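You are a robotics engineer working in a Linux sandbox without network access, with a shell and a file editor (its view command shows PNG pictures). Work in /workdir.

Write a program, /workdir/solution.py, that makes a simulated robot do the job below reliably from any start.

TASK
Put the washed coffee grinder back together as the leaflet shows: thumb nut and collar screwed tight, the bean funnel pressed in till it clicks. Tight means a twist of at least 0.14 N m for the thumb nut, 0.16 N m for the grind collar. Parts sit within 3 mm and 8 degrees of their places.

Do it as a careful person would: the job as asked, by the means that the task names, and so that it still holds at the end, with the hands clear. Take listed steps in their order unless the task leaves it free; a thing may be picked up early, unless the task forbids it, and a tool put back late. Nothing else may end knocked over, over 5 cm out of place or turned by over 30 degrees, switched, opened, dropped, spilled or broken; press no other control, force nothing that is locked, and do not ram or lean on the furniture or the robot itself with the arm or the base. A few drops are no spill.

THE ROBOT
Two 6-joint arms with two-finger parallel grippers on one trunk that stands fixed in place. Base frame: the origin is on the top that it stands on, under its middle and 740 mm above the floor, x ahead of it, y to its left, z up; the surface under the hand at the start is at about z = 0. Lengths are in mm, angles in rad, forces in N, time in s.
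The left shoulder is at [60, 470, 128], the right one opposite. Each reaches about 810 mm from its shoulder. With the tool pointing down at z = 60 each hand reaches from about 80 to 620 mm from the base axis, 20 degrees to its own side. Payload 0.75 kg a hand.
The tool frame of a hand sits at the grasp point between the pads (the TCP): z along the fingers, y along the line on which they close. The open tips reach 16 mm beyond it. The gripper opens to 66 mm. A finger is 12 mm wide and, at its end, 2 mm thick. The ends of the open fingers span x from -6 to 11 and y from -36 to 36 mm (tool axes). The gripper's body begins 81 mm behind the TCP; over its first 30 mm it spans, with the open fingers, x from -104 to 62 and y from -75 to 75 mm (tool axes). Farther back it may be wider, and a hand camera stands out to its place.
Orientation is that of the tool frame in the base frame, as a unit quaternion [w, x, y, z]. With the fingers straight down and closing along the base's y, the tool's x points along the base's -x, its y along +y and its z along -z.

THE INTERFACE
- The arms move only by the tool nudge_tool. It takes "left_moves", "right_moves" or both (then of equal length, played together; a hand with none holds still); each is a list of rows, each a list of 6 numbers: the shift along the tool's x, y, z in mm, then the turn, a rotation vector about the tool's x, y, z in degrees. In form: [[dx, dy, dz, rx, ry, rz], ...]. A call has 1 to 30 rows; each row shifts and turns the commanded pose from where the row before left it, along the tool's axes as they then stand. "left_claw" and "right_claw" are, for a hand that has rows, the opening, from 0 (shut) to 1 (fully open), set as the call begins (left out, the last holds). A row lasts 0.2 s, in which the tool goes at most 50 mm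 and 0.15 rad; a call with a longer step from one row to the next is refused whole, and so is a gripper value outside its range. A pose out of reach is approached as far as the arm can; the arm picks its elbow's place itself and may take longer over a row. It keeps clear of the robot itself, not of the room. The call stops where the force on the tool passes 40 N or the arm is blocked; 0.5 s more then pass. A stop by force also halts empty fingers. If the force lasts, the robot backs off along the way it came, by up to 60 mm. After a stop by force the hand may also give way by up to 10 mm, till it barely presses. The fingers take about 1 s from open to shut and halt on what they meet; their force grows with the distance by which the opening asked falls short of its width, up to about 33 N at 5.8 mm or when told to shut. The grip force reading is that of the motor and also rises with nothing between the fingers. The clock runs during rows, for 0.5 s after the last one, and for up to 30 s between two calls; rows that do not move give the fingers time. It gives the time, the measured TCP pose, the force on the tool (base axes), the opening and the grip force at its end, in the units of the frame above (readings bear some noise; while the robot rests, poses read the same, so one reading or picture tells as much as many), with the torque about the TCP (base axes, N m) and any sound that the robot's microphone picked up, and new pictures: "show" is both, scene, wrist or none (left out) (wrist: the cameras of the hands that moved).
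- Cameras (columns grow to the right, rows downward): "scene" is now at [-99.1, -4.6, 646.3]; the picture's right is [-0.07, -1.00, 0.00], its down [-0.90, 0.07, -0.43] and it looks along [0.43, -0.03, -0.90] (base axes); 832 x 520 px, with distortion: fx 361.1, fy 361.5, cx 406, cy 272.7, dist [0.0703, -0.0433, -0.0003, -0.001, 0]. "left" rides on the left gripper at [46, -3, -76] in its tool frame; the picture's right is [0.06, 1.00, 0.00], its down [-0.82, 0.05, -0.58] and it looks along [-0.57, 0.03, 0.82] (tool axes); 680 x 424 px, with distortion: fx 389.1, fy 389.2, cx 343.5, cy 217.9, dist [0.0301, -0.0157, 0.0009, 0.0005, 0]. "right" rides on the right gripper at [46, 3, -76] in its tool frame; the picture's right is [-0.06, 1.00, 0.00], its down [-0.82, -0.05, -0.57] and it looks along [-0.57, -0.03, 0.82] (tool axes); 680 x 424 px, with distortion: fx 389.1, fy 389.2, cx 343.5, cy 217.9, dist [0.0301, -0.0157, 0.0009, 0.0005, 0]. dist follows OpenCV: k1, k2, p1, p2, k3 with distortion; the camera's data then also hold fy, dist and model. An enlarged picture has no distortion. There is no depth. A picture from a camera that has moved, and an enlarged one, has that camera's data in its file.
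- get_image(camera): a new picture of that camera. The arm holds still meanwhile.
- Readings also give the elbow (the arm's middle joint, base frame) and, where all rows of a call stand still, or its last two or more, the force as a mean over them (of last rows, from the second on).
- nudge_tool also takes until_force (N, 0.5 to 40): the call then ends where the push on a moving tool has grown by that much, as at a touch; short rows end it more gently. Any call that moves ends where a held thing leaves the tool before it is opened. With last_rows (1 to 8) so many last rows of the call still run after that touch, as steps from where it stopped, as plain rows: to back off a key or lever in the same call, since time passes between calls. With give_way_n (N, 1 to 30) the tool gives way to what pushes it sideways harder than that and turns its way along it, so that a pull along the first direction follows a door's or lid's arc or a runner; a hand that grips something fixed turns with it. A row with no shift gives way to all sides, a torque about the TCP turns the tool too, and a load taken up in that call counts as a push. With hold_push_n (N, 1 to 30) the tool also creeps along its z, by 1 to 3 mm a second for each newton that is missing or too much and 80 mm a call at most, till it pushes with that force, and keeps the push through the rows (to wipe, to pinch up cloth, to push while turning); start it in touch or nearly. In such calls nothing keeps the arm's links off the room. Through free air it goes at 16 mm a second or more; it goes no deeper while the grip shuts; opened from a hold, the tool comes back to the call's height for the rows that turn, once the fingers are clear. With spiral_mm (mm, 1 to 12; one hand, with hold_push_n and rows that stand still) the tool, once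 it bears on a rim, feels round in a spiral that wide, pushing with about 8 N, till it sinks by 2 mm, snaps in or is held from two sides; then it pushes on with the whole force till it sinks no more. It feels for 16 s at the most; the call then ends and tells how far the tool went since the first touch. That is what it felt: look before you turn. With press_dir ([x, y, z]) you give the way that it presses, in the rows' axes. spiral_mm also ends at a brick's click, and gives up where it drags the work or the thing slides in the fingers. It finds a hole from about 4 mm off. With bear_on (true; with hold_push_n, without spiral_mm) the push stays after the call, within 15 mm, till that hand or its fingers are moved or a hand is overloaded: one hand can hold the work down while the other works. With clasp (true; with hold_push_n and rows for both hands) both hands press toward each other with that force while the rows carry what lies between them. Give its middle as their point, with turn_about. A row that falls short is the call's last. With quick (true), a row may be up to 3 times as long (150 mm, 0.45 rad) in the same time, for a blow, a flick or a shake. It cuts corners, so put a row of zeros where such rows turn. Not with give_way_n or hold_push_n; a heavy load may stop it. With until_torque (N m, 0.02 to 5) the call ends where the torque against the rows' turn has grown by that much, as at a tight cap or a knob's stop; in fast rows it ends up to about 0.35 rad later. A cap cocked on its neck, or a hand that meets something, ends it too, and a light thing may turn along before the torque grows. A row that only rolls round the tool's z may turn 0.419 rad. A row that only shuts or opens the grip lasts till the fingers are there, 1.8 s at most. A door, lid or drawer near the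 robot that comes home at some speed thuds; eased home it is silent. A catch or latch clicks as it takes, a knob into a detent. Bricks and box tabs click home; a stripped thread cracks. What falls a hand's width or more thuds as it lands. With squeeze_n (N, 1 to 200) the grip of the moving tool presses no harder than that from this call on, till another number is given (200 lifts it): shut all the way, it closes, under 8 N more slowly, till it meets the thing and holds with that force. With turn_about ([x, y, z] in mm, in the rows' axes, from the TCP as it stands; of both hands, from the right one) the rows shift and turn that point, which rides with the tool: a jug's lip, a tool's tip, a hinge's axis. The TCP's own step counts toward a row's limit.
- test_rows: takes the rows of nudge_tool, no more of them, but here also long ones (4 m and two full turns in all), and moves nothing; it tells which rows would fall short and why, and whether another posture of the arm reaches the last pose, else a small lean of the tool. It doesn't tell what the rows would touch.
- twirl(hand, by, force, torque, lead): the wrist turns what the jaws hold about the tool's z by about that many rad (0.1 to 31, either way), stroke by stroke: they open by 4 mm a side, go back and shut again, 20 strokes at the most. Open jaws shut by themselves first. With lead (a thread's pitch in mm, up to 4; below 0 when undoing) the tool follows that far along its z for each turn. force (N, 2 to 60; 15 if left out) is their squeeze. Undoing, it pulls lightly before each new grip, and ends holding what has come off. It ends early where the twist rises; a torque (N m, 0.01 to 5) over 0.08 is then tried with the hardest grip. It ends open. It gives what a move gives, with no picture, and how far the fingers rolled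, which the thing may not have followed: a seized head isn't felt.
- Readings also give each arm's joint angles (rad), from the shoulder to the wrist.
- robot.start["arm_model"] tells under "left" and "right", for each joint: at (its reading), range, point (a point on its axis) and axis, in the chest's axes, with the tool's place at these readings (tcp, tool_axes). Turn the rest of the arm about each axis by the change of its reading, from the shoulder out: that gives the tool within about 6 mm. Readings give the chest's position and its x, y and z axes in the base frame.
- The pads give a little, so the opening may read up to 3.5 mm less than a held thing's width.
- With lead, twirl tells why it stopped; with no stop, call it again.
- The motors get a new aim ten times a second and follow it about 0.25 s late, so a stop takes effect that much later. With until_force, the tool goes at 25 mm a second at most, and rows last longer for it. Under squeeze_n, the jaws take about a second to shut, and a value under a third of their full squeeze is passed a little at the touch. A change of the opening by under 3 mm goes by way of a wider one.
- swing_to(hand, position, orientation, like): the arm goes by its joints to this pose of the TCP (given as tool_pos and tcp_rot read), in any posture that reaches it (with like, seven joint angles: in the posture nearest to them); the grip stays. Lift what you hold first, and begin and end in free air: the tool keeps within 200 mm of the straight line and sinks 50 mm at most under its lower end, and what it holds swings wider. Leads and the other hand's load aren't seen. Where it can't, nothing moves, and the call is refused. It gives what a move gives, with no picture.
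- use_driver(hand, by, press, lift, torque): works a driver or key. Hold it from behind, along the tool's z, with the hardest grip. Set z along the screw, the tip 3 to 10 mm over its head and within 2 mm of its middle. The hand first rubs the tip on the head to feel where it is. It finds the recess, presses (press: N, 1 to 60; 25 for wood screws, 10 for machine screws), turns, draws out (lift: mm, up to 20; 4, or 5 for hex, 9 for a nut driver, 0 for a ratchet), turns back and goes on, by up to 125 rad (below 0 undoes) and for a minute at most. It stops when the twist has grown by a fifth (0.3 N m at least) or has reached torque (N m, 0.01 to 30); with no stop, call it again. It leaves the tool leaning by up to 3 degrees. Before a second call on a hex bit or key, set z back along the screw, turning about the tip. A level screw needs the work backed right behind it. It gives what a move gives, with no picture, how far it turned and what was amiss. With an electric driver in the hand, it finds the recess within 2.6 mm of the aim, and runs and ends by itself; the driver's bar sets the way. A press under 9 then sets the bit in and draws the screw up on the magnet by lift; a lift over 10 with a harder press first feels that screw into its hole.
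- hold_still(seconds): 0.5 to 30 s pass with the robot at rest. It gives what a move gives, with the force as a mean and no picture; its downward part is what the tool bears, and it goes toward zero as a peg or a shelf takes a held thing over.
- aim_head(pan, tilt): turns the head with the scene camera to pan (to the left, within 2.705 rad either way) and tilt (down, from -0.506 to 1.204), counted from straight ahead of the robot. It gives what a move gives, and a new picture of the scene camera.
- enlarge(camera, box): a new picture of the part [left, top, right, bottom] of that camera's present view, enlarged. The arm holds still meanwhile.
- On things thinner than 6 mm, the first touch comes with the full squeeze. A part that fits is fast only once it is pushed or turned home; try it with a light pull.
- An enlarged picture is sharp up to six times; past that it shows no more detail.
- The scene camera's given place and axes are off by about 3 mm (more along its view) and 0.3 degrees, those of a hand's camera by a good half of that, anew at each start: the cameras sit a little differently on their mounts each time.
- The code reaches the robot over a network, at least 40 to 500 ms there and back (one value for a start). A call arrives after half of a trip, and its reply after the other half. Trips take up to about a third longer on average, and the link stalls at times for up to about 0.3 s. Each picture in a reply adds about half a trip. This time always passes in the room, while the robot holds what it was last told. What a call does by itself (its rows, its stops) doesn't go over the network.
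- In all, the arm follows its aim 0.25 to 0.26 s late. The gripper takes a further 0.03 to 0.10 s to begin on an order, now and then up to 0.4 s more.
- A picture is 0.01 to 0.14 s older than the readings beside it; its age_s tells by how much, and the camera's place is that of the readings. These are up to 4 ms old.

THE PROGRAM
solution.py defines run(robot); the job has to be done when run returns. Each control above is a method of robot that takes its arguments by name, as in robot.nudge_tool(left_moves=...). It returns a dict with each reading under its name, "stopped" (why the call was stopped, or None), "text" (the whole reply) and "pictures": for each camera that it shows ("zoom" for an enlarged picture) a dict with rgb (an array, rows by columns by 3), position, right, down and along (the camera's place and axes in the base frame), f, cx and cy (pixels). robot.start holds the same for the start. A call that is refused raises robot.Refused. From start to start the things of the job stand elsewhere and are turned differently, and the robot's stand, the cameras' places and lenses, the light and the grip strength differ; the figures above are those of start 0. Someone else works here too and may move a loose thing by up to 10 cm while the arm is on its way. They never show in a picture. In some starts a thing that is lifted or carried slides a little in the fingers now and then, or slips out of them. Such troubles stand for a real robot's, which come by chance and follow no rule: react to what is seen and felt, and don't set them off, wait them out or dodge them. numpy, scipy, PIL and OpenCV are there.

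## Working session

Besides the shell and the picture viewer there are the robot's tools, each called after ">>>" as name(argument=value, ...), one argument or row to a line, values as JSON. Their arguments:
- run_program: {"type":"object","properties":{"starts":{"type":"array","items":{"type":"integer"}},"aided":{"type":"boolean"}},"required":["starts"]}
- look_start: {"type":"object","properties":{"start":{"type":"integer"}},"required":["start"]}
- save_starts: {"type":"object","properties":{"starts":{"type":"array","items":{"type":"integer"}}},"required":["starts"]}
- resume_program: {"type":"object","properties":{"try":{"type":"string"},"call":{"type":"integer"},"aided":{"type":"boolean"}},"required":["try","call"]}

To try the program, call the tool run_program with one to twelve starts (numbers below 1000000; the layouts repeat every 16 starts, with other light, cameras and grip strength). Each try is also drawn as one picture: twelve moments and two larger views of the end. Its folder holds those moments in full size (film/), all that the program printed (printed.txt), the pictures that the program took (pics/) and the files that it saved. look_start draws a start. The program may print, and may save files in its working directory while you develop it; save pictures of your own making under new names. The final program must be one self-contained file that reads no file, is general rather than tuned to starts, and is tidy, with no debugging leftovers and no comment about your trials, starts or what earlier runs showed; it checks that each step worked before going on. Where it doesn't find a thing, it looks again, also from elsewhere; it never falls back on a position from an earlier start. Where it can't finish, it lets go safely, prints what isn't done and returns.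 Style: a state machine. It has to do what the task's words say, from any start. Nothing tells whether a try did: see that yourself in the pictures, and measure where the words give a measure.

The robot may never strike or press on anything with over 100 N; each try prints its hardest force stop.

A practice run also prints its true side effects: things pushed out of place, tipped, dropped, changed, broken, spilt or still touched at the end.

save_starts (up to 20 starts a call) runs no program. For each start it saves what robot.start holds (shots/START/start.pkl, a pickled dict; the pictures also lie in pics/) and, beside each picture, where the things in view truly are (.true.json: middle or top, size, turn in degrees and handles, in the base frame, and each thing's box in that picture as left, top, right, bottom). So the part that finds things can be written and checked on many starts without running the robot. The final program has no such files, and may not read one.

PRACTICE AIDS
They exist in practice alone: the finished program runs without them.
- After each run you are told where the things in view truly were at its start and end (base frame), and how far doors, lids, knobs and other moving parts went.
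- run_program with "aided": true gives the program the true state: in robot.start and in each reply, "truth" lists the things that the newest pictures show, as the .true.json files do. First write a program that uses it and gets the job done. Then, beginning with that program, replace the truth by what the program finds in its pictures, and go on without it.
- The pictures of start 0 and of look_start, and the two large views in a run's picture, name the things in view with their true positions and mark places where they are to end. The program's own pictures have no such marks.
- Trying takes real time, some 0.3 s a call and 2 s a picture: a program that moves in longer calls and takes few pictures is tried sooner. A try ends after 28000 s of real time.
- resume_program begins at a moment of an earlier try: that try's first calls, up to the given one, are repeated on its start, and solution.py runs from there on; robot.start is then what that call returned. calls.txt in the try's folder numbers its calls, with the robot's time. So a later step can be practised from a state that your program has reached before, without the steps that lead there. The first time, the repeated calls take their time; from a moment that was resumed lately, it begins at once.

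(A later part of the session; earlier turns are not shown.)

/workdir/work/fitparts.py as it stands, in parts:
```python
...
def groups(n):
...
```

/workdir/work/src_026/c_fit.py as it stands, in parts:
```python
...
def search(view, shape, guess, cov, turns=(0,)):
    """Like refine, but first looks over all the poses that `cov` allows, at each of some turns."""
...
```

>>> run_program(
  starts=[112,113,114,115,116,117,118,119,120,121,122,123],
)

```text
start 112: the program ran to its end; ended at 973 s after 522 calls; force stops 0; side effects: none; picture: runs/026_start112/film.png
truly, at the start (base frame, mm): dosing cup middle [71.0, 110.0, 31.0], turned 31.0 degrees; grounds chute middle [210.0, 274.0, 22.0], turned 54.0 degrees; sweeper wheel middle [120.0, -42.0, 5.0], turned -66.0 degrees; cone burr middle [430.0, 129.0, 11.0], turned -90.0 degrees; ring burr middle [529.0, -30.0, 12.0], turned -173.0 degrees; silicone seal middle [293.0, 287.0, 5.0], turned 9.0 degrees; finger guard middle [167.0, -240.0, 28.0], turned 32.0 degrees; funnel lid middle [366.0, -463.0, 16.0], turned -5.0 degrees; thumb nut middle [106.0, 323.0, 7.0], turned 71.0 degrees; grind collar middle [424.0, 274.0, 27.0], turned 142.0 degrees; bean funnel middle [398.0, -214.0, 40.0], turned 129.0 degrees; grinder body middle [325.0, -10.0, 99.0], turned -90.0 degrees; leaflet middle [588.0, 275.0, 133.0], turned -92.0 degrees
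truly, at the end (base frame, mm): dosing cup middle [261.0, -10.0, 47.0], turned 107.0 degrees; grounds chute middle [282.0, -10.0, 121.0], turned -90.0 degrees; ring burr middle [360.0, -10.0, 180.0], turned 88.0 degrees; silicone seal middle [360.0, -11.0, 200.0], turned -120.0 degrees; finger guard middle [360.0, -9.0, 252.0], turned 152.0 degrees; funnel lid middle [360.0, -10.0, 293.0], turned -168.0 degrees; thumb nut middle [360.0, -10.0, 193.0], turned -48.0 degrees; grind collar middle [360.0, -10.0, 188.0], turned 82.0 degrees; bean funnel middle [360.0, -10.0, 245.0], turned 131.0 degrees
The dosing cup is in place.
The grounds chute is in place.
The sweeper wheel is in place.
The cone burr is in place.
The thumb nut withstands 0.33 N m.
The thumb nut is in place.
The ring burr is in place.
The grind collar withstands 0.37 N m.
The grind collar is in place.
Trouble: a part slipped out of the fingers
The silicone seal is in place.
The bean funnel is in place.
The finger guard is in place.
The funnel lid is in place.
The grinder is put together.

start 113: the program ran to its end; ended at 1184 s after 647 calls; force stops 0; side effects: none; picture: runs/026_start113/film.png
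truly, at the start (base frame, mm): dosing cup middle [197.0, -231.0, 31.0], turned -138.0 degrees; sweeper wheel middle [252.0, 242.0, 5.0], turned 5.0 degrees; cone burr middle [197.0, -142.0, 11.0], turned 29.0 degrees; ring burr middle [242.0, 426.0, 12.0], turned 109.0 degrees; silicone seal middle [256.0, 344.0, 5.0], turned -96.0 degrees; finger guard middle [508.0, -133.0, 28.0], turned 86.0 degrees; funnel lid middle [490.0, -345.0, 16.0], turned 101.0 degrees; thumb nut middle [338.0, 321.0, 7.0], turned 106.0 degrees; grind collar middle [412.0, 170.0, 27.0], turned -9.0 degrees; bean funnel middle [343.0, -158.0, 40.0], turned 115.0 degrees; grinder body middle [325.0, 40.0, 99.0], turned -90.0 degrees; leaflet middle [588.0, 320.0, 133.0], turned -89.0 degrees
truly, at the end (base frame, mm): dosing cup middle [263.0, 41.0, 47.0], turned -142.0 degrees; grounds chute middle [282.0, 39.0, 121.0], turned -90.0 degrees; ring burr middle [360.0, 40.0, 180.0], turned 90.0 degrees; silicone seal middle [360.0, 40.0, 200.0], turned -130.0 degrees; finger guard middle [360.0, 41.0, 252.0], turned 129.0 degrees; funnel lid middle [360.0, 40.0, 293.0], turned 176.0 degrees; thumb nut middle [360.0, 40.0, 193.0], turned 51.0 degrees; grind collar middle [360.0, 40.0, 188.0], turned -26.0 degrees; bean funnel middle [360.0, 40.0, 245.0], turned 150.0 degrees; leaflet middle [588.0, 320.0, 133.0], turned -89.0 degrees
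Trouble: a part slipped out of the fingers
The dosing cup is in place.
The grounds chute is in place.
The sweeper wheel is in place.
Trouble: the cone burr is not where it was seen
The cone burr is in place.
The thumb nut withstands 0.26 N m.
The thumb nut is in place.
The ring burr is in place.
The grind collar withstands 0.35 N m.
The grind collar is in place.
The silicone seal is in place.
The bean funnel is in place.
The finger guard is in place.
The funnel lid is in place.
The grinder is put together.

start 114: the program ran to its end; ended at 1122 s after 513 calls; force stops 0; side effects: none; picture: runs/026_start114/film.png
truly, at the start (base frame, mm): dosing cup middle [124.0, -65.0, 31.0], turned -116.0 degrees; grounds chute middle [207.0, 467.0, 22.0], turned -85.0 degrees; sweeper wheel middle [51.0, 272.0, 5.0], turned 123.0 degrees; cone burr middle [425.0, 254.0, 11.0], turned -65.0 degrees; ring burr middle [316.0, 248.0, 12.0], turned -150.0 degrees; silicone seal middle [411.0, 386.0, 5.0], turned 34.0 degrees; finger guard middle [241.0, -254.0, 28.0], turned 114.0 degrees; funnel lid middle [470.0, -316.0, 16.0], turned 82.0 degrees; thumb nut middle [148.0, 205.0, 7.0], turned -111.0 degrees; grind collar middle [151.0, 79.0, 27.0], turned 165.0 degrees; bean funnel middle [378.0, -82.0, 40.0], turned 160.0 degrees; grinder body middle [325.0, 90.0, 99.0], turned -90.0 degrees; leaflet middle [573.0, 402.0, 133.0], turned -86.0 degrees
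truly, at the end (base frame, mm): dosing cup middle [262.0, 91.0, 47.0], turned -41.0 degrees; grounds chute middle [282.0, 89.0, 121.0], turned -90.0 degrees; ring burr middle [360.0, 89.0, 180.0], turned -90.0 degrees; silicone seal middle [359.0, 90.0, 200.0], turned -12.0 degrees; finger guard middle [361.0, 90.0, 252.0], turned 162.0 degrees; funnel lid middle [360.0, 90.0, 293.0], turned 158.0 degrees; thumb nut middle [360.0, 90.0, 193.0], turned -97.0 degrees; grind collar middle [360.0, 90.0, 188.0], turned 168.0 degrees; bean funnel middle [360.0, 90.0, 245.0], turned -168.0 degrees; leaflet middle [573.0, 402.0, 133.0], turned -86.0 degrees
The dosing cup is in place.
The grounds chute is in place.
The sweeper wheel is in place.
The cone burr is in place.
The thumb nut withstands 0.31 N m.
The thumb nut is in place.
The ring burr is in place.
The grind collar withstands 0.32 N m.
The grind collar is in place.
The silicone seal is in place.
The bean funnel is in place.
The finger guard is in place.
The funnel lid is in place.
The grinder is put together.

start 115: the program ran to its end; ended at 949 s after 511 calls; force stops 0; side effects: none; picture: runs/026_start115/film.png
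truly, at the start (base frame, mm): dosing cup middle [339.0, -276.0, 31.0], turned 90.0 degrees; grounds chute middle [297.0, 204.0, 22.0], turned 171.0 degrees; sweeper wheel middle [64.0, 300.0, 5.0], turned -24.0 degrees; cone burr middle [115.0, 201.0, 11.0], turned -6.0 degrees; ring burr middle [403.0, 85.0, 12.0], turned -4.0 degrees; silicone seal middle [218.0, 411.0, 5.0], turned 65.0 degrees; finger guard middle [203.0, -315.0, 28.0], turned -168.0 degrees; funnel lid middle [196.0, -144.0, 16.0], turned -124.0 degrees; thumb nut middle [248.0, 330.0, 7.0], turned -108.0 degrees; grind collar middle [323.0, 301.0, 27.0], turned 125.0 degrees; bean funnel middle [424.0, -127.0, 40.0], turned -120.0 degrees; grinder body middle [225.0, 40.0, 99.0], turned -90.0 degrees; leaflet middle [499.0, 340.0, 133.0], turned -90.0 degrees
truly, at the end (base frame, mm): dosing cup middle [163.0, 41.0, 47.0], turned 75.0 degrees; grounds chute middle [182.0, 40.0, 121.0], turned -90.0 degrees; ring burr middle [260.0, 39.0, 180.0], turned -90.0 degrees; silicone seal middle [261.0, 41.0, 200.0], turned 53.0 degrees; finger guard middle [260.0, 40.0, 252.0], turned -168.0 degrees; funnel lid middle [260.0, 40.0, 293.0], turned -154.0 degrees; thumb nut middle [260.0, 40.0, 193.0], turned -160.0 degrees; grind collar middle [260.0, 40.0, 188.0], turned 95.0 degrees; bean funnel middle [260.0, 40.0, 245.0], turned -78.0 degrees; leaflet middle [499.0, 340.0, 133.0], turned -90.0 degrees
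The dosing cup is in place.
The grounds chute is in place.
The sweeper wheel is in place.
The cone burr is in place.
The thumb nut withstands 0.32 N m.
The thumb nut is in place.
The ring burr is in place.
The grind collar withstands 0.40 N m.
The grind collar is in place.
The silicone seal is in place.
The bean funnel is in place.
The finger guard is in place.
The funnel lid is in place.
The grinder is put together.

start 116: the program ran to its end; ended at 1041 s after 609 calls; force stops 1, the hardest at 40 N; side effects: none; picture: runs/026_start116/film.png
truly, at the start (base frame, mm): dosing cup middle [454.0, -151.0, 31.0], turned 12.0 degrees; grounds chute middle [459.0, 175.0, 22.0], turned 152.0 degrees; sweeper wheel middle [495.0, 292.0, 5.0], turned -60.0 degrees; cone burr middle [175.0, 322.0, 11.0], turned -142.0 degrees; ring burr middle [213.0, 128.0, 12.0], turned 21.0 degrees; silicone seal middle [275.0, 384.0, 5.0], turned -28.0 degrees; finger guard middle [248.0, -295.0, 28.0], turned -84.0 degrees; funnel lid middle [366.0, -338.0, 16.0], turned -2.0 degrees; thumb nut middle [144.0, 219.0, 7.0], turned 26.0 degrees; grind collar middle [346.0, 279.0, 27.0], turned 100.0 degrees; bean funnel middle [327.0, -127.0, 40.0], turned -26.0 degrees; grinder body middle [375.0, 40.0, 99.0], turned -90.0 degrees; leaflet middle [649.0, 340.0, 133.0], turned -90.0 degrees
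truly, at the end (base frame, mm): dosing cup middle [312.0, 38.0, 47.0], turned 27.0 degrees; grounds chute middle [331.0, 38.0, 121.0], turned -91.0 degrees; ring burr middle [409.0, 38.0, 180.0], turned -89.0 degrees; silicone seal middle [409.0, 37.0, 200.0], turned -178.0 degrees; finger guard middle [410.0, 37.0, 252.0], turned -54.0 degrees; funnel lid middle [410.0, 38.0, 293.0], turned 58.0 degrees; thumb nut middle [409.0, 38.0, 193.0], turned 7.0 degrees; grind collar middle [409.0, 38.0, 188.0], turned 155.0 degrees; bean funnel middle [409.0, 38.0, 245.0], turned -9.0 degrees
The dosing cup is in place.
The grounds chute is in place.
The sweeper wheel is in place.
The cone burr is in place.
The thumb nut withstands 0.27 N m.
The thumb nut is in place.
The ring burr is in place.
Trouble: the hand cannot turn back
The grind collar withstands 0.38 N m.
Trouble: the grind collar does not sit right
The grind collar is in place.
The silicone seal is in place.
The bean funnel is in place.
The finger guard is in place.
The funnel lid is in place.
The grinder is put together.

start 117: the program ran to its end; ended at 951 s after 499 calls; force stops 0; side effects: none; picture: runs/026_start117/film.png
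truly, at the start (base frame, mm): dosing cup middle [237.0, -198.0, 31.0], turned 173.0 degrees; grounds chute middle [62.0, 93.0, 22.0], turned -110.0 degrees; sweeper wheel middle [386.0, 349.0, 5.0], turned 84.0 degrees; cone burr middle [231.0, 163.0, 11.0], turned -90.0 degrees; ring burr middle [273.0, 360.0, 12.0], turned -95.0 degrees; silicone seal middle [264.0, 436.0, 5.0], turned -64.0 degrees; finger guard middle [167.0, -294.0, 28.0], turned -40.0 degrees; funnel lid middle [413.0, -288.0, 16.0], turned 124.0 degrees; thumb nut middle [136.0, 358.0, 7.0], turned 17.0 degrees; grind collar middle [289.0, 241.0, 27.0], turned 92.0 degrees; bean funnel middle [358.0, -116.0, 40.0], turned -89.0 degrees; grinder body middle [275.0, 40.0, 99.0], turned -90.0 degrees; leaflet middle [533.0, 333.0, 133.0], turned -89.0 degrees
truly, at the end (base frame, mm): dosing cup middle [212.0, 41.0, 47.0], turned 128.0 degrees; grounds chute middle [232.0, 40.0, 121.0], turned -90.0 degrees; silicone seal middle [311.0, 40.0, 200.0], turned -121.0 degrees; finger guard middle [311.0, 39.0, 252.0], turned -10.0 degrees; funnel lid middle [310.0, 40.0, 293.0], turned 20.0 degrees; thumb nut middle [310.0, 40.0, 193.0], turned -79.0 degrees; grind collar middle [310.0, 40.0, 188.0], turned 62.0 degrees; bean funnel middle [310.0, 40.0, 245.0], turned -104.0 degrees; leaflet middle [533.0, 333.0, 133.0], turned -89.0 degrees
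The dosing cup is in place.
The grounds chute is in place.
The sweeper wheel is in place.
The cone burr is in place.
The thumb nut withstands 0.29 N m.
The thumb nut is in place.
The ring burr is in place.
The grind collar withstands 0.33 N m.
The grind collar is in place.
The silicone seal is in place.
The bean funnel is in place.
The finger guard is in place.
The funnel lid is in place.
The grinder is put together.

start 118: the program ran to its end; ended at 1137 s after 610 calls; force stops 0; side effects: none; picture: runs/026_start118/film.png
truly, at the start (base frame, mm): dosing cup middle [209.0, -197.0, 31.0], turned -97.0 degrees; grounds chute middle [321.0, 90.0, 22.0], turned -80.0 degrees; sweeper wheel middle [213.0, -13.0, 5.0], turned 51.0 degrees; cone burr middle [474.0, 263.0, 11.0], turned -35.0 degrees; ring burr middle [454.0, 333.0, 12.0], turned 103.0 degrees; silicone seal middle [328.0, 206.0, 5.0], turned 16.0 degrees; finger guard middle [570.0, -214.0, 28.0], turned -172.0 degrees; funnel lid middle [447.0, -482.0, 16.0], turned 9.0 degrees; thumb nut middle [175.0, 252.0, 7.0], turned 102.0 degrees; grind collar middle [425.0, 74.0, 27.0], turned -33.0 degrees; bean funnel middle [338.0, -289.0, 40.0], turned -75.0 degrees; grinder body middle [375.0, -60.0, 99.0], turned -90.0 degrees
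truly, at the end (base frame, mm): dosing cup middle [313.0, -61.0, 47.0], turned -142.0 degrees; grounds chute middle [332.0, -59.0, 121.0], turned -90.0 degrees; ring burr middle [409.0, -60.0, 180.0], turned 91.0 degrees; silicone seal middle [411.0, -60.0, 200.0], turned -31.0 degrees; finger guard middle [410.0, -60.0, 252.0], turned -157.0 degrees; funnel lid middle [410.0, -59.0, 293.0], turned -81.0 degrees; thumb nut middle [410.0, -60.0, 193.0], turned 41.0 degrees; grind collar middle [410.0, -60.0, 188.0], turned 148.0 degrees; bean funnel middle [410.0, -60.0, 245.0], turned -61.0 degrees
The dosing cup is in place.
The grounds chute is in place.
Trouble: the sweeper wheel is not where it was seen
The sweeper wheel is in place.
The cone burr is in place.
The thumb nut withstands 0.32 N m.
The thumb nut is in place.
The ring burr is in place.
The grind collar withstands 0.37 N m.
The grind collar is in place.
The silicone seal is in place.
The bean funnel is in place.
The finger guard is in place.
The funnel lid is in place.
The grinder is put together.

start 119: the program ran to its end; ended at 1257 s after 582 calls; force stops 0; side effects: none; picture: runs/026_start119/film.png
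truly, at the start (base frame, mm): dosing cup middle [345.0, -242.0, 31.0], turned 33.0 degrees; grounds chute middle [473.0, 176.0, 22.0], turned 104.0 degrees; sweeper wheel middle [494.0, 303.0, 5.0], turned 122.0 degrees; cone burr middle [365.0, 178.0, 11.0], turned -77.0 degrees; ring burr middle [347.0, 86.0, 12.0], turned 33.0 degrees; silicone seal middle [269.0, 332.0, 5.0], turned 71.0 degrees; finger guard middle [200.0, -274.0, 28.0], turned -1.0 degrees; funnel lid middle [330.0, -505.0, 16.0], turned -86.0 degrees; thumb nut middle [395.0, 237.0, 7.0], turned -178.0 degrees; grind collar middle [134.0, 64.0, 27.0], turned 64.0 degrees; bean funnel middle [485.0, -269.0, 40.0], turned -2.0 degrees; grinder body middle [375.0, -60.0, 99.0], turned -90.0 degrees
truly, at the end (base frame, mm): dosing cup middle [312.0, -61.0, 47.0], turned 18.0 degrees; grounds chute middle [332.0, -60.0, 121.0], turned -90.0 degrees; ring burr middle [409.0, -60.0, 180.0], turned 90.0 degrees; silicone seal middle [410.0, -60.0, 200.0], turned 14.0 degrees; finger guard middle [409.0, -60.0, 252.0], turned 119.0 degrees; funnel lid middle [410.0, -60.0, 293.0], turned 93.0 degrees; thumb nut middle [410.0, -60.0, 193.0], turned 97.0 degrees; grind collar middle [410.0, -60.0, 188.0], turned 19.0 degrees; bean funnel middle [410.0, -60.0, 245.0], turned 18.0 degrees
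The dosing cup is in place.
The grounds chute is in place.
The sweeper wheel is in place.
The cone burr is in place.
The thumb nut withstands 0.33 N m.
The thumb nut is in place.
The ring burr is in place.
The grind collar withstands 0.40 N m.
The grind collar is in place.
The silicone seal is in place.
The bean funnel is in place.
The finger guard is in place.
The funnel lid is in place.
The grinder is put together.

start 120: the program ran to its end; ended at 1230 s after 626 calls; force stops 0; side effects: none; picture: runs/026_start120/film.png
truly, at the start (base frame, mm): dosing cup middle [613.0, -141.0, 31.0], turned 179.0 degrees; grounds chute middle [417.0, 69.0, 22.0], turned 146.0 degrees; sweeper wheel middle [460.0, 209.0, 5.0], turned -127.0 degrees; cone burr middle [189.0, 60.0, 11.0], turned 103.0 degrees; ring burr middle [234.0, 220.0, 12.0], turned 60.0 degrees; silicone seal middle [373.0, 353.0, 5.0], turned 51.0 degrees; finger guard middle [207.0, -270.0, 28.0], turned -78.0 degrees; funnel lid middle [470.0, -462.0, 16.0], turned -147.0 degrees; thumb nut middle [179.0, -27.0, 7.0], turned -162.0 degrees; grind collar middle [307.0, 74.0, 27.0], turned 160.0 degrees; bean funnel middle [441.0, -273.0, 40.0], turned 100.0 degrees; grinder body middle [375.0, -60.0, 99.0], turned -90.0 degrees; leaflet middle [625.0, 140.0, 133.0], turned -90.0 degrees
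truly, at the end (base frame, mm): dosing cup middle [312.0, -59.0, 47.0], turned 164.0 degrees; grounds chute middle [332.0, -60.0, 121.0], turned -90.0 degrees; ring burr middle [410.0, -60.0, 180.0], turned 92.0 degrees; silicone seal middle [409.0, -60.0, 200.0], turned -23.0 degrees; finger guard middle [409.0, -61.0, 252.0], turned 146.0 degrees; funnel lid middle [410.0, -60.0, 293.0], turned 141.0 degrees; thumb nut middle [410.0, -60.0, 193.0], turned 156.0 degrees; grind collar middle [410.0, -60.0, 188.0], turned 99.0 degrees; bean funnel middle [410.0, -60.0, 245.0], turned 131.0 degrees
The dosing cup is in place.
The grounds chute is in place.
The sweeper wheel is in place.
The cone burr is in place.
The thumb nut withstands 0.34 N m.
The thumb nut is in place.
The ring burr is in place.
The grind collar withstands 0.37 N m.
The grind collar is in place.
The silicone seal is in place.
The bean funnel is in place.
The finger guard is in place.
The funnel lid is in place.
The grinder is put together.

start 121: the program ran to its end; ended at 967 s after 586 calls; force stops 0; side effects: none; picture: runs/026_start121/film.png
truly, at the start (base frame, mm): dosing cup middle [195.0, -129.0, 31.0], turned -169.0 degrees; grounds chute middle [181.0, 281.0, 22.0], turned 157.0 degrees; sweeper wheel middle [346.0, 352.0, 5.0], turned 40.0 degrees; cone burr middle [195.0, 390.0, 11.0], turned 105.0 degrees; ring burr middle [260.0, 436.0, 12.0], turned -147.0 degrees; silicone seal middle [272.0, 235.0, 5.0], turned -31.0 degrees; finger guard middle [326.0, -193.0, 28.0], turned -169.0 degrees; funnel lid middle [467.0, -346.0, 16.0], turned -175.0 degrees; thumb nut middle [369.0, 240.0, 7.0], turned 154.0 degrees; grind collar middle [434.0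, 360.0, 27.0], turned 44.0 degrees; bean funnel middle [489.0, -75.0, 40.0], turned -13.0 degrees; grinder body middle [325.0, 90.0, 99.0], turned -90.0 degrees; leaflet middle [599.0, 390.0, 133.0], turned -90.0 degrees
truly, at the end (base frame, mm): dosing cup middle [262.0, 90.0, 47.0], turned -109.0 degrees; grounds chute middle [282.0, 90.0, 121.0], turned -90.0 degrees; ring burr middle [360.0, 90.0, 180.0], turned 90.0 degrees; silicone seal middle [361.0, 90.0, 200.0], turned -60.0 degrees; finger guard middle [360.0, 89.0, 252.0], turned -139.0 degrees; funnel lid middle [359.0, 90.0, 293.0], turned -83.0 degrees; thumb nut middle [360.0, 90.0, 193.0], turned 114.0 degrees; grind collar middle [360.0, 90.0, 188.0], turned -17.0 degrees; bean funnel middle [360.0, 90.0, 245.0], turned 77.0 degrees; leaflet middle [599.0, 390.0, 133.0], turned -90.0 degrees
The dosing cup is in place.
The grounds chute is in place.
The sweeper wheel is in place.
The cone burr is in place.
The thumb nut withstands 0.29 N m.
The thumb nut is in place.
The ring burr is in place.
The grind collar withstands 0.37 N m.
The grind collar is in place.
The silicone seal is in place.
The bean funnel is in place.
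The finger guard is in place.
Trouble: the funnel lid does not sit right
The funnel lid is in place.
The grinder is put together.

start 122: the program ran to its end; ended at 1071 s after 554 calls; force stops 0; side effects: none; picture: runs/026_start122/film.png
truly, at the start (base frame, mm): dosing cup middle [268.0, -103.0, 31.0], turned 152.0 degrees; grounds chute middle [423.0, 232.0, 22.0], turned -26.0 degrees; sweeper wheel middle [437.0, 387.0, 5.0], turned 98.0 degrees; cone burr middle [60.0, 201.0, 11.0], turned -91.0 degrees; ring burr middle [345.0, 221.0, 12.0], turned 77.0 degrees; silicone seal middle [346.0, 365.0, 5.0], turned -52.0 degrees; finger guard middle [140.0, -208.0, 28.0], turned -23.0 degrees; funnel lid middle [379.0, -254.0, 16.0], turned -11.0 degrees; thumb nut middle [230.0, 320.0, 7.0], turned 69.0 degrees; grind collar middle [226.0, 226.0, 27.0], turned -144.0 degrees; bean funnel middle [562.0, -165.0, 40.0], turned 161.0 degrees; grinder body middle [325.0, 40.0, 99.0], turned -90.0 degrees; leaflet middle [584.0, 377.0, 133.0], turned -89.0 degrees
truly, at the end (base frame, mm): dosing cup middle [261.0, 40.0, 47.0], turned -132.0 degrees; grounds chute middle [282.0, 40.0, 121.0], turned -90.0 degrees; ring burr middle [359.0, 40.0, 180.0], turned 90.0 degrees; silicone seal middle [360.0, 40.0, 200.0], turned -62.0 degrees; finger guard middle [360.0, 40.0, 252.0], turned 7.0 degrees; funnel lid middle [360.0, 40.0, 293.0], turned 35.0 degrees; thumb nut middle [360.0, 40.0, 193.0], turned 77.0 degrees; grind collar middle [360.0, 40.0, 188.0], turned -144.0 degrees; bean funnel middle [360.0, 40.0, 245.0], turned -157.0 degrees; leaflet middle [584.0, 377.0, 133.0], turned -89.0 degrees
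The dosing cup is in place.
Trouble: the grounds chute is not where it was seen
The grounds chute is in place.
The sweeper wheel is in place.
The cone burr is in place.
The thumb nut withstands 0.23 N m.
The thumb nut is in place.
The ring burr is in place.
The grind collar withstands 0.35 N m.
The grind collar is in place.
The silicone seal is in place.
Trouble: the bean funnel is not where it was seen
The bean funnel is in place.
The finger guard is in place.
The funnel lid is in place.
The grinder is put together.

start 123: the program ran to its end; ended at 1147 s after 615 calls; force stops 0; side effects: none; picture: runs/026_start123/film.png
truly, at the start (base frame, mm): dosing cup middle [182.0, -301.0, 31.0], turned -69.0 degrees; grounds chute middle [347.0, 143.0, 22.0], turned -102.0 degrees; sweeper wheel middle [393.0, 76.0, 5.0], turned 109.0 degrees; cone burr middle [140.0, 340.0, 11.0], turned -36.0 degrees; ring burr middle [371.0, 350.0, 12.0], turned 76.0 degrees; silicone seal middle [288.0, 210.0, 5.0], turned 5.0 degrees; finger guard middle [220.0, -398.0, 28.0], turned 42.0 degrees; funnel lid middle [399.0, -406.0, 16.0], turned 117.0 degrees; thumb nut middle [20.0, 141.0, 7.0], turned 2.0 degrees; grind collar middle [189.0, 193.0, 27.0], turned 99.0 degrees; bean funnel middle [465.0, -225.0, 40.0], turned -85.0 degrees; grinder body middle [275.0, -60.0, 99.0], turned -90.0 degrees; leaflet middle [549.0, 240.0, 133.0], turned -90.0 degrees
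truly, at the end (base frame, mm): dosing cup middle [212.0, -61.0, 47.0], turned -113.0 degrees; grounds chute middle [232.0, -59.0, 121.0], turned -90.0 degrees; ring burr middle [310.0, -60.0, 180.0], turned -90.0 degrees; silicone seal middle [310.0, -60.0, 200.0], turned 123.0 degrees; finger guard middle [309.0, -60.0, 252.0], turned 177.0 degrees; funnel lid middle [310.0, -60.0, 293.0], turned 132.0 degrees; thumb nut middle [310.0, -60.0, 193.0], turned -70.0 degrees; grind collar middle [310.0, -60.0, 188.0], turned 69.0 degrees; bean funnel middle [310.0, -60.0, 245.0], turned -87.0 degrees; syrup pump middle [395.0, 870.0, 94.0], turned -90.0 degrees
The dosing cup is in place.
The grounds chute is in place.
The sweeper wheel is in place.
Trouble: a part slipped out of the fingers
The cone burr is in place.
The thumb nut withstands 0.32 N m.
The thumb nut is in place.
The ring burr is in place.
The grind collar withstands 0.46 N m.
The grind collar is in place.
The silicone seal is in place.
The bean funnel is in place.
The finger guard is in place.
The funnel lid is in place.
The grinder is put together.
```

```bash
cd /workdir; cp solution.py work/solution_026.py; cat runs/026_start116/printed.txt | tail -12; ls runs/026_start116/film; grep -n -B3 -A28 -- "-- tighten" runs/024_start84/trace.txt | grep "roll\|tighten\|bear\|gap" | head -70 | cut -c1-150
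```

```text
The thumb nut withstands 0.27 N m.
The thumb nut is in place.
The ring burr is in place.
Trouble: the hand cannot turn back
The grind collar withstands 0.38 N m.
Trouble: the grind collar does not sit right
The grind collar is in place.
The silicone seal is in place.
The bean funnel is in place.
The finger guard is in place.
The funnel lid is in place.
The grinder is put together.
00_0s.png
01_53s.png
02_95s.png
03_137s.png
04_199s.png
05_280s.png
06_353s.png
07_489s.png
08_663s.png
09_777s.png
10_908s.png
11_1041s.png
330-#224 477s    gap 0 -> 22.6 32.9 z 209.1
331-#225 478s    bear 2.0 z 209.1 F [-0.9, 1.5, 0.0] M [0.07, 0.08, 0.04] gap 22.6
332:#225 478s -- tighten
333-#226 480s    roll 2.82 True tilt 7.3 z 209.0 screwed 5.60 twist 0.04 gap 22.4
334-#227 481s    roll 2.63 True tilt 7.3 z 209.0 screwed 5.60 twist 0.10 gap 22.4
335-#228 482s    roll 2.58 True tilt 7.2 z 208.9 screwed 5.63 twist 0.07 gap 22.4
336-#229 484s    roll 2.38 True tilt 7.3 z 209.0 screwed 5.64 twist 0.10 gap 22.6
337-#230 485s    roll 2.35 True tilt 7.2 z 208.9 screwed 5.67 twist 0.03 gap 22.6
338-#231 486s    roll 2.15 True tilt 7.4 z 208.9 screwed 5.68 twist 0.08 gap 22.6
339-#232 488s    roll 1.95 True tilt 7.1 z 209.0 screwed 5.71 twist 0.06 gap 22.6
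340-#233 489s    roll 1.74 True tilt 7.2 z 208.9 screwed 5.74 twist 0.10 gap 22.9
341-#234 490s    roll 1.70 True tilt 7.1 z 208.9 screwed 5.77 twist 0.08 gap 22.9
342-#235 491s    roll 1.50 True tilt 7.2 z 208.9 screwed 5.78 twist 0.04 gap 22.9
343-#236 493s    roll 1.30 True tilt 7.1 z 209.0 screwed 5.81 twist 0.03 gap 22.9
344-#237 494s    roll 1.11 True tilt 7.1 z 209.0 screwed 5.84 twist 0.15 gap 22.6
345-#238 495s    roll 1.08 True tilt 7.1 z 209.1 screwed 5.87 twist 0.15 gap 22.9
346-#239 496s    roll 1.04 True tilt 7.1 z 209.1 screwed 5.88 twist 0.19 gap 22.9
347-#240 498s    roll 1.00 True tilt 7.1 z 209.1 screwed 5.89 twist 0.24 gap 22.9
348-#241 499s    roll 0.96 True tilt 7.1 z 209.1 screwed 5.89 twist 0.24 gap 22.6
349-#242 500s    roll 0.93 True tilt 7.0 z 209.2 screwed 5.90 twist 0.21 gap 22.6
350-#243 502s    roll 0.88 True tilt 7.0 z 209.3 screwed 5.90 twist 0.26 gap 22.6
351-#244 503s    roll 0.85 True tilt 6.9 z 209.3 screwed 5.91 twist 0.29 gap 22.6
352-#245 504s    roll 0.80 True tilt 6.9 z 209.4 screwed 5.92 twist 0.25 gap 22.6
353-#246 506s    roll 0.77 True tilt 7.1 z 209.3 screwed 5.92 twist 0.30 gap 22.6
354-#247 507s    roll 0.74 True tilt 7.1 z 209.4 screwed 5.93 twist 0.41 gap 22.9
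355-#248 508s    roll 0.71 True tilt 7.1 z 209.4 screwed 5.93 twist 0.49 gap 22.9
356-#249 509s    gap 37 -> 36.9 0.1 z 209.5
494-#342 687s    gap 0 -> 58.5 19.2 z 210.1
495-#343 688s    bear 4.0 z 210.0 F [5.0, -5.8, 4.1] M [-0.04, 0.39, -0.05] gap 58.5
496:#343 688s -- tighten
497-#344 689s    roll 2.82 True tilt 8.5 z 210.0 screwed 2.60 twist 0.09 gap 58.5
498-#345 691s    roll 2.63 True tilt 8.5 z 209.6 screwed 2.60 twist 0.17 gap 58.8
499-#346 692s    roll 2.59 True tilt 8.5 z 209.4 screwed 2.63 twist 0.10 gap 58.5
500-#347 693s    roll 2.55 True tilt 8.5 z 209.4 screwed 2.64 twist 0.17 gap 58.5
501-#348 694s    roll 2.51 True tilt 8.5 z 209.3 screwed 2.65 twist 0.14 gap 58.5
502-#349 696s    roll 2.47 True tilt 8.5 z 209.3 screwed 2.65 twist 0.10 gap 58.8
503-#350 697s    roll 2.43 True tilt 8.5 z 209.2 screwed 2.66 twist 0.14 gap 58.8
504-#351 698s    roll 2.38 True tilt 8.5 z 209.2 screwed 2.66 twist 0.16 gap 58.8
505-#352 700s    roll 2.34 True tilt 8.5 z 209.0 screwed 2.67 twist 0.13 gap 58.8
506-#353 701s    roll 2.31 True tilt 8.5 z 208.9 screwed 2.68 twist 0.12 gap 58.8
507-#354 702s    roll 2.27 True tilt 8.5 z 208.8 screwed 2.68 twist 0.11 gap 59.0
508-#355 704s    roll 2.23 True tilt 8.5 z 208.7 screwed 2.69 twist 0.13 gap 59.0
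509-#356 705s    roll 2.19 True tilt 8.5 z 208.6 screwed 2.70 twist 0.11 gap 59.0
510-#357 706s    roll 2.15 True tilt 8.5 z 208.6 screwed 2.70 twist 0.11 gap 59.0
511-#358 708s    roll 2.11 True tilt 8.4 z 208.6 screwed 2.71 twist 0.09 gap 59.0
512-#359 709s    roll 1.91 True tilt 8.5 z 208.3 screwed 2.72 twist 0.13 gap 59.3
513-#360 710s    roll 1.87 True tilt 8.5 z 208.4 screwed 2.75 twist 0.08 gap 59.3
514-#361 711s    roll 1.66 True tilt 8.4 z 208.2 screwed 2.75 twist 0.05 gap 59.5
515-#362 713s    roll 1.46 True tilt 8.3 z 208.1 screwed 2.79 twist 0.04 gap 59.5
516-#363 714s    roll 1.26 True tilt 8.3 z 208.0 screwed 2.82 twist 0.02 gap 59.3
517-#364 715s    roll 1.06 True tilt 8.3 z 207.9 screwed 2.85 twist 0.09 gap 59.3
518-#365 716s    roll 0.88 True tilt 8.2 z 207.9 screwed 2.88 twist 0.23 gap 59.0
519-#366 718s    roll 0.84 True tilt 8.3 z 207.8 screwed 2.91 twist 0.26 gap 59.0
520-#367 719s    roll 0.81 True tilt 8.3 z 207.8 screwed 2.92 twist 0.27 gap 59.0
521-#368 720s    roll 0.77 True tilt 8.2 z 207.8 screwed 2.92 twist 0.34 gap 58.8
522-#369 722s    roll 0.73 True tilt 8.2 z 207.7 screwed 2.93 twist 0.32 gap 58.8
523-#370 723s    roll 0.69 True tilt 8.2 z 207.6 screwed 2.94 twist 0.35 gap 58.8
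524-#371 724s    roll 0.65 True tilt 8.2 z 207.6 screwed 2.94 twist 0.36 gap 58.8
```

View /workdir/runs/026_start116/film.png

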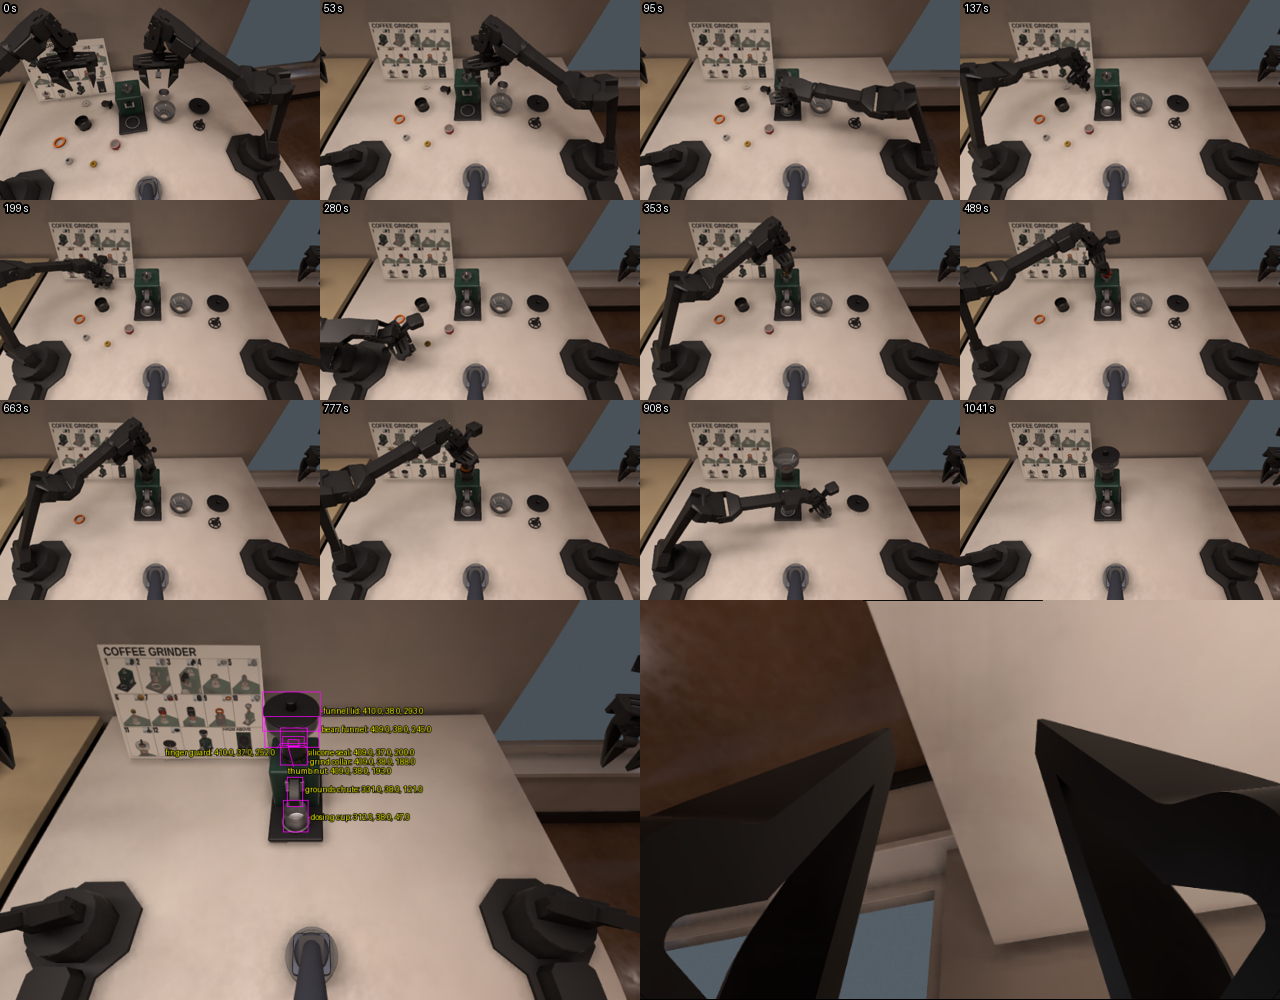

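```bash
cd /workdir && cat > work/t46.py <<'E'
import glob,re,sys,numpy as np
which=sys.argv[1]
for f in sorted(glob.glob('/workdir/runs/02[24]_*/trace.txt')+glob.glob('/workdir/runs/019_*/trace.txt')+glob.glob('/workdir/runs/02[7-9]_*/trace.txt')):
    part=None;seq=[];on=False;out=None;grip=None
    for l in open(f):
        m=re.search(r'===== (\w+ \w+)',l)
        if m: part=m.group(1)
        m=re.search(r'gap 0 -> ([\d.]+) ([\d.]+)',l)
        if m: g=m.group(2)
        if '-- ' in l:
            if on and part and which in part and seq: out=seq;grip=g
            on='-- tighten' in l
            if on: seq=[]
        m=re.search(r'roll (\S+) .*screwed (\S+) twist (\S+)',l)
        if on and m: seq.append(tuple(map(float,m.groups())))
    if out:
        a=np.array(out);k=max(0,len(a)-17)
        print(f.split('/')[-2][-7:],grip,'%.2f'%a[-1,1],'free %.2f |'%np.median(a[:max(1,len(a)-12),2]),' '.join('%2d'%round(100*t) for t in a[k:,2]),'| last6 %.2f'%abs(a[-1,0]-a[max(0,len(a)-7),0]))
E
python work/t46.py nut; echo; python work/t46.py collar
```

```text
start61 33.5 6.88 free 0.04 |  5  4  0  5  1 17 15 20 19 27 27 28 29 27 29 38 41 | last6 0.23
start62 33.0 5.97 free 0.08 |  7  8  8  8  3  5 15 15 22 22 27 24 20 28 29 36 40 | last6 0.22
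start63 29.8 6.06 free 0.04 |  4  8  5  2  6  5  5  8 21 22 21 26 29 28 30 29 46 | last6 0.21
start64 32.9 6.01 free 0.06 |  7  9  4  4  1  3  3  7 18 21 25 23 31 27 29 38 47 | last6 0.22
start65 33.4 6.06 free 0.03 |  1  4  4  5  3  8  5 19 16 24 20 25 27 28 27 41 48 | last6 0.22
start66 32.3 6.11 free 0.04 |  4  5  4  6  2 12 15 15 20 22 22 26 30 35 29 27 35 | last6 0.22
start67 33.0 6.03 free 0.04 |  9 -1  1  6  6  4  7  7 19 18 23 28 26 26 29 29 49 | last6 0.21
start68 24.4 5.94 free 0.07 |  4  7 10  7  6  4  3 15  7 25 27 26 26 27 36 32 34 | last6 0.23
start69 27.8 6.01 free 0.04 |  5  4  7  8  3  3 15 18 18 17 27 28 27 29 33 27 45 | last6 0.22
start70 32.9 5.99 free 0.07 |  5  7  4  4  2  2 16 12 20 23 24 27 32 31 26 28 40 | last6 0.21
start71 33.0 5.98 free 0.04 |  3  2  4  5  2  6 12 18 18 22 22 24 27 30 29 30 35 | last6 0.22
start72 32.8 6.01 free 0.08 |  5  9 12  5  6 17 17 18 20 27 26 26 30 29 32 38 47 | last6 0.22
start73 30.7 6.01 free 0.05 |  8  1  3  6  1 12 11 14 15 19 21 26 28 27 33 29 47 | last6 0.22
start74 33.0 5.95 free 0.11 |  8 12 11 13  9  6  8  3 12  7 12 13 13 20 22 21 22 | last6 0.23
start75 33.2 6.06 free 0.03 |  3  3  2  3  5 16 20  3  5 24 27 29 27 31 33 41 47 | last6 0.22
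start76 32.4 6.01 free 0.03 |  2  1  3  3  5 13 15 19 23 18 20 26 26 26 31 27 52 | last6 0.22
start77 32.3 5.50 free 0.12 | 10  7 19 15 15 16 12  9 19 16 22 24 29 30 26 29 32 | last6 0.22
start78 22.1 5.98 free 0.12 |  2  3 11 14 21 16 17 17 23 21 25 24 28 27 30 31 35 | last6 0.23
start79 33.3 6.15 free 0.09 | 10  7  8  8  6  4  8 17 20 22 23 25 25 28 28 30 35 | last6 0.24
start80 33.4 6.03 free 0.08 | 14 14  9  8 12 16 17 23 15 19 22 23 25 25 27 26 32 | last6 0.23
start81 33.8 6.05 free 0.04 |  6  7  6  4  5  9 13 12 15 20 22 22 26 31 25 28 49 | last6 0.22
start82 21.4 6.11 free 0.06 |  3  9  8 12 14 13 18 16 20 22 26 31 29 29 33 34 31 | last6 0.23
start83 32.9 6.02 free 0.05 |  6  2  6  4  3  6  7  0  7 18 28 25 30 30 27 27 47 | last6 0.20
start84 32.9 5.93 free 0.07 |  6 10  8  4  3 15 15 19 24 24 21 26 29 25 30 41 49 | last6 0.22
start85 31.9 6.03 free 0.04 |  4  6  4 11 12 13 16 19 16 24 21 25 28 32 26 31 32 | last6 0.23
start86 33.0 6.00 free 0.06 |  6  3  5  2 13 21 21 14 17 18 22 25 25 30 27 26 29 | last6 0.23
start87 31.7 5.97 free 0.02 | -3  2  1  2  5  5 13 18 20 20 22 23 24 23 26 29 48 | last6 0.22
start88 30.8 6.05 free 0.04 |  3  2  7  6  5 11 14 18 16 23 23 30 25 31 32 27 42 | last6 0.22
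start89 26.7 6.01 free 0.02 |  6  1  1  3  1  7 17 15 14 27 27 25 23 30 24 33 42 | last6 0.23
start90 33.2 6.02 free 0.04 |  3  6  0  4 10 16 19 17 18 21 25 29 26 28 25 36 46 | last6 0.21
start91 32.5 6.03 free 0.06 |  6  2  2  4  6  9  4  8 21 22 24 26 27 28 31 39 44 | last6 0.21
start92 32.9 6.03 free 0.03 |  7  0  0 -2  6  5  5 18 17 17 23 24 30 27 29 29 55 | last6 0.22
start93 33.7 5.95 free 0.07 |  4  8  1 11 10 17 17 20 21 20 26 22 29 25 28 40 46 | last6 0.22
start94 33.0 5.97 free 0.05 |  5  2  3  8  3 14 19 19 23 25 30 20 29 23 28 29 43 | last6 0.22
start96 33.1 6.03 free 0.04 |  1  2  7 10 16 11 13 16 16 22 25 23 24 25 30 29 34 | last6 0.22

start61 19.2 2.99 free 0.08 |  5  7  9  7  4 16 18 21 19 30 31 29 39 37 36 45 46 | last6 0.22
start62 19.7 3.83 free 0.11 |  6  9  5  7  7  5 13 19 18 25 28 25 29 35 35 34 55 | last6 0.21
start63 16.7 3.87 free 0.06 |  7  7 -1  1  5  1  8 15 25 22 27 37 33 41 36 39 69 | last6 0.21
start64 18.4 3.85 free 0.09 |  3  7  6  3  4 16 11 19 19 29 33 34 38 30 36 38 40 | last6 0.22
start65 19.2 3.34 free 0.06 |  6  5  4  6  4  9 16 14 16 25 27 28 31 32 33 36 30 | last6 0.23
start66 18.7 3.04 free 0.06 |  4  5  6  6  6 15 19 19 23 25 30 26 32 34 36 34 54 | last6 0.22
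start67 19.2 3.00 free 0.03 |  3  8  3  3  0  3  7 20 22 25 30 33 30 34 35 30 39 | last6 0.23
start68 18.4 3.77 free 0.11 | 11  9  6  9 11 13 16 19 22 24 30 30 26 31 36 34 39 | last6 0.23
start69 18.2 3.05 free 0.06 |  8  3  4  7  6 16 23 21 22 26 31 34 33 36 46 31 35 | last6 0.23
start70 18.9 3.02 free 0.08 |  5 10  6  6  8  5  4 20 18 26 30 30 31 32 32 37 38 | last6 0.23
start71 18.9 3.04 free 0.07 |  4  7 10  1  6  6 11  9  8 24 27 32 32 32 36 38 38 | last6 0.23
start72 18.2 3.89 free 0.06 |  5  5  6  6  5  7 16  9 18 29 28 29 32 35 36 47 59 | last6 0.20
start73 18.1 2.99 free 0.08 |  9  7  5  7  5 16 15 18 22 24 27 27 30 35 35 37 34 | last6 0.23
start74 19.1 3.25 free 0.06 |  7  6  6 18 24 22 19 22 30 23 17 24 31 36 36 35 45 | last6 0.21
start75 19.6 3.00 free 0.06 |  7  1  6  8  6  3  2 15 23 25 28 28 35 30 32 32 34 | last6 0.24
start76 19.6 4.05 free 0.04 |  2  8  4  4  3  6  8 21 19 25 29 31 30 40 30 38 63 | last6 0.20
start77 19.0 3.05 free 0.07 |  4  7  7 11  9 13 15 20 21 25 27 34 29 38 40 29 37 | last6 0.22
start78 22.0 2.99 free 0.11 |  6  8  8  5  5  7  7 18 22 21 21 30 34 36 38 38 55 | last6 0.21
start79 19.2 3.17 free 0.06 |  1  6  8 18 17 18 22 25 22 26 26 29 29 32 35 20 36 | last6 0.23
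start80 18.8 3.06 free 0.08 |  8  4  6  4  8  6  6 18 23 25 27 37 32 31 39 36 39 | last6 0.23
start81 17.9 3.00 free 0.04 |  2  4  7  2  5  4 14  9 23 26 30 32 34 29 36 40 36 | last6 0.24
start82 20.7 3.12 free 0.07 |  5  8  5  6  7  8 14 22 17 25 34 31 33 38 38 44 79 | last6 0.20
start83 18.6 3.01 free 0.07 |  5  8  9  6  6  7  8 22 24 28 31 31 36 38 31 41 44 | last6 0.21
start84 19.2 2.95 free 0.11 | 11  9 13  8  5  4  2  9 23 26 27 34 32 35 36 33 58 | last6 0.22
start85 17.9 3.05 free 0.06 |  5  1  2  9 12 20 19 18 27 29 30 32 35 22 31 36 55 | last6 0.22
start86 17.7 2.98 free 0.06 |  7  5  5  3  8  0  6 20 22 24 27 29 28 30 32 32 34 | last6 0.23
start87 18.2 3.04 free 0.07 |  3  3  8  6  4  8  8 21 23 27 24 30 27 31 36 38 29 | last6 0.23
start88 17.1 2.97 free 0.08 |  9  5  6  5  6  6 19 20 20 32 26 32 29 37 33 33 51 | last6 0.22
start89 15.8 3.04 free 0.05 |  3  5  2  5  5 21 16 19 22 23 19 25 33 30 39 33 54 | last6 0.21
start90 18.7 3.05 free 0.06 | 10  5  8  7  6  7  6 19 21 25 29 28 34 35 34 35 62 | last6 0.20
start91 18.1 3.04 free 0.06 |  8  4  8  8  6 13 18 16 21 24 27 29 34 33 38 35 45 | last6 0.22
start92 18.6 3.00 free 0.05 |  1  3  6  8  5  4  8 24 22 25 30 34 32 37 35 39 66 | last6 0.20
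start93 19.2 2.99 free 0.11 | 14  8  8  5  9  3  5  3  8 27 29 32 33 31 40 34 43 | last6 0.23
start94 19.3 3.11 free 0.11 |  6  8  8 14 11 11  9 20 23 27 33 36 32 37 41 42 46 | last6 0.23
start96 18.8 2.96 free 0.08 |  8  4  6  4  4  6  3 18 19 21 27 28 27 34 35 31 48 | last6 0.23
```

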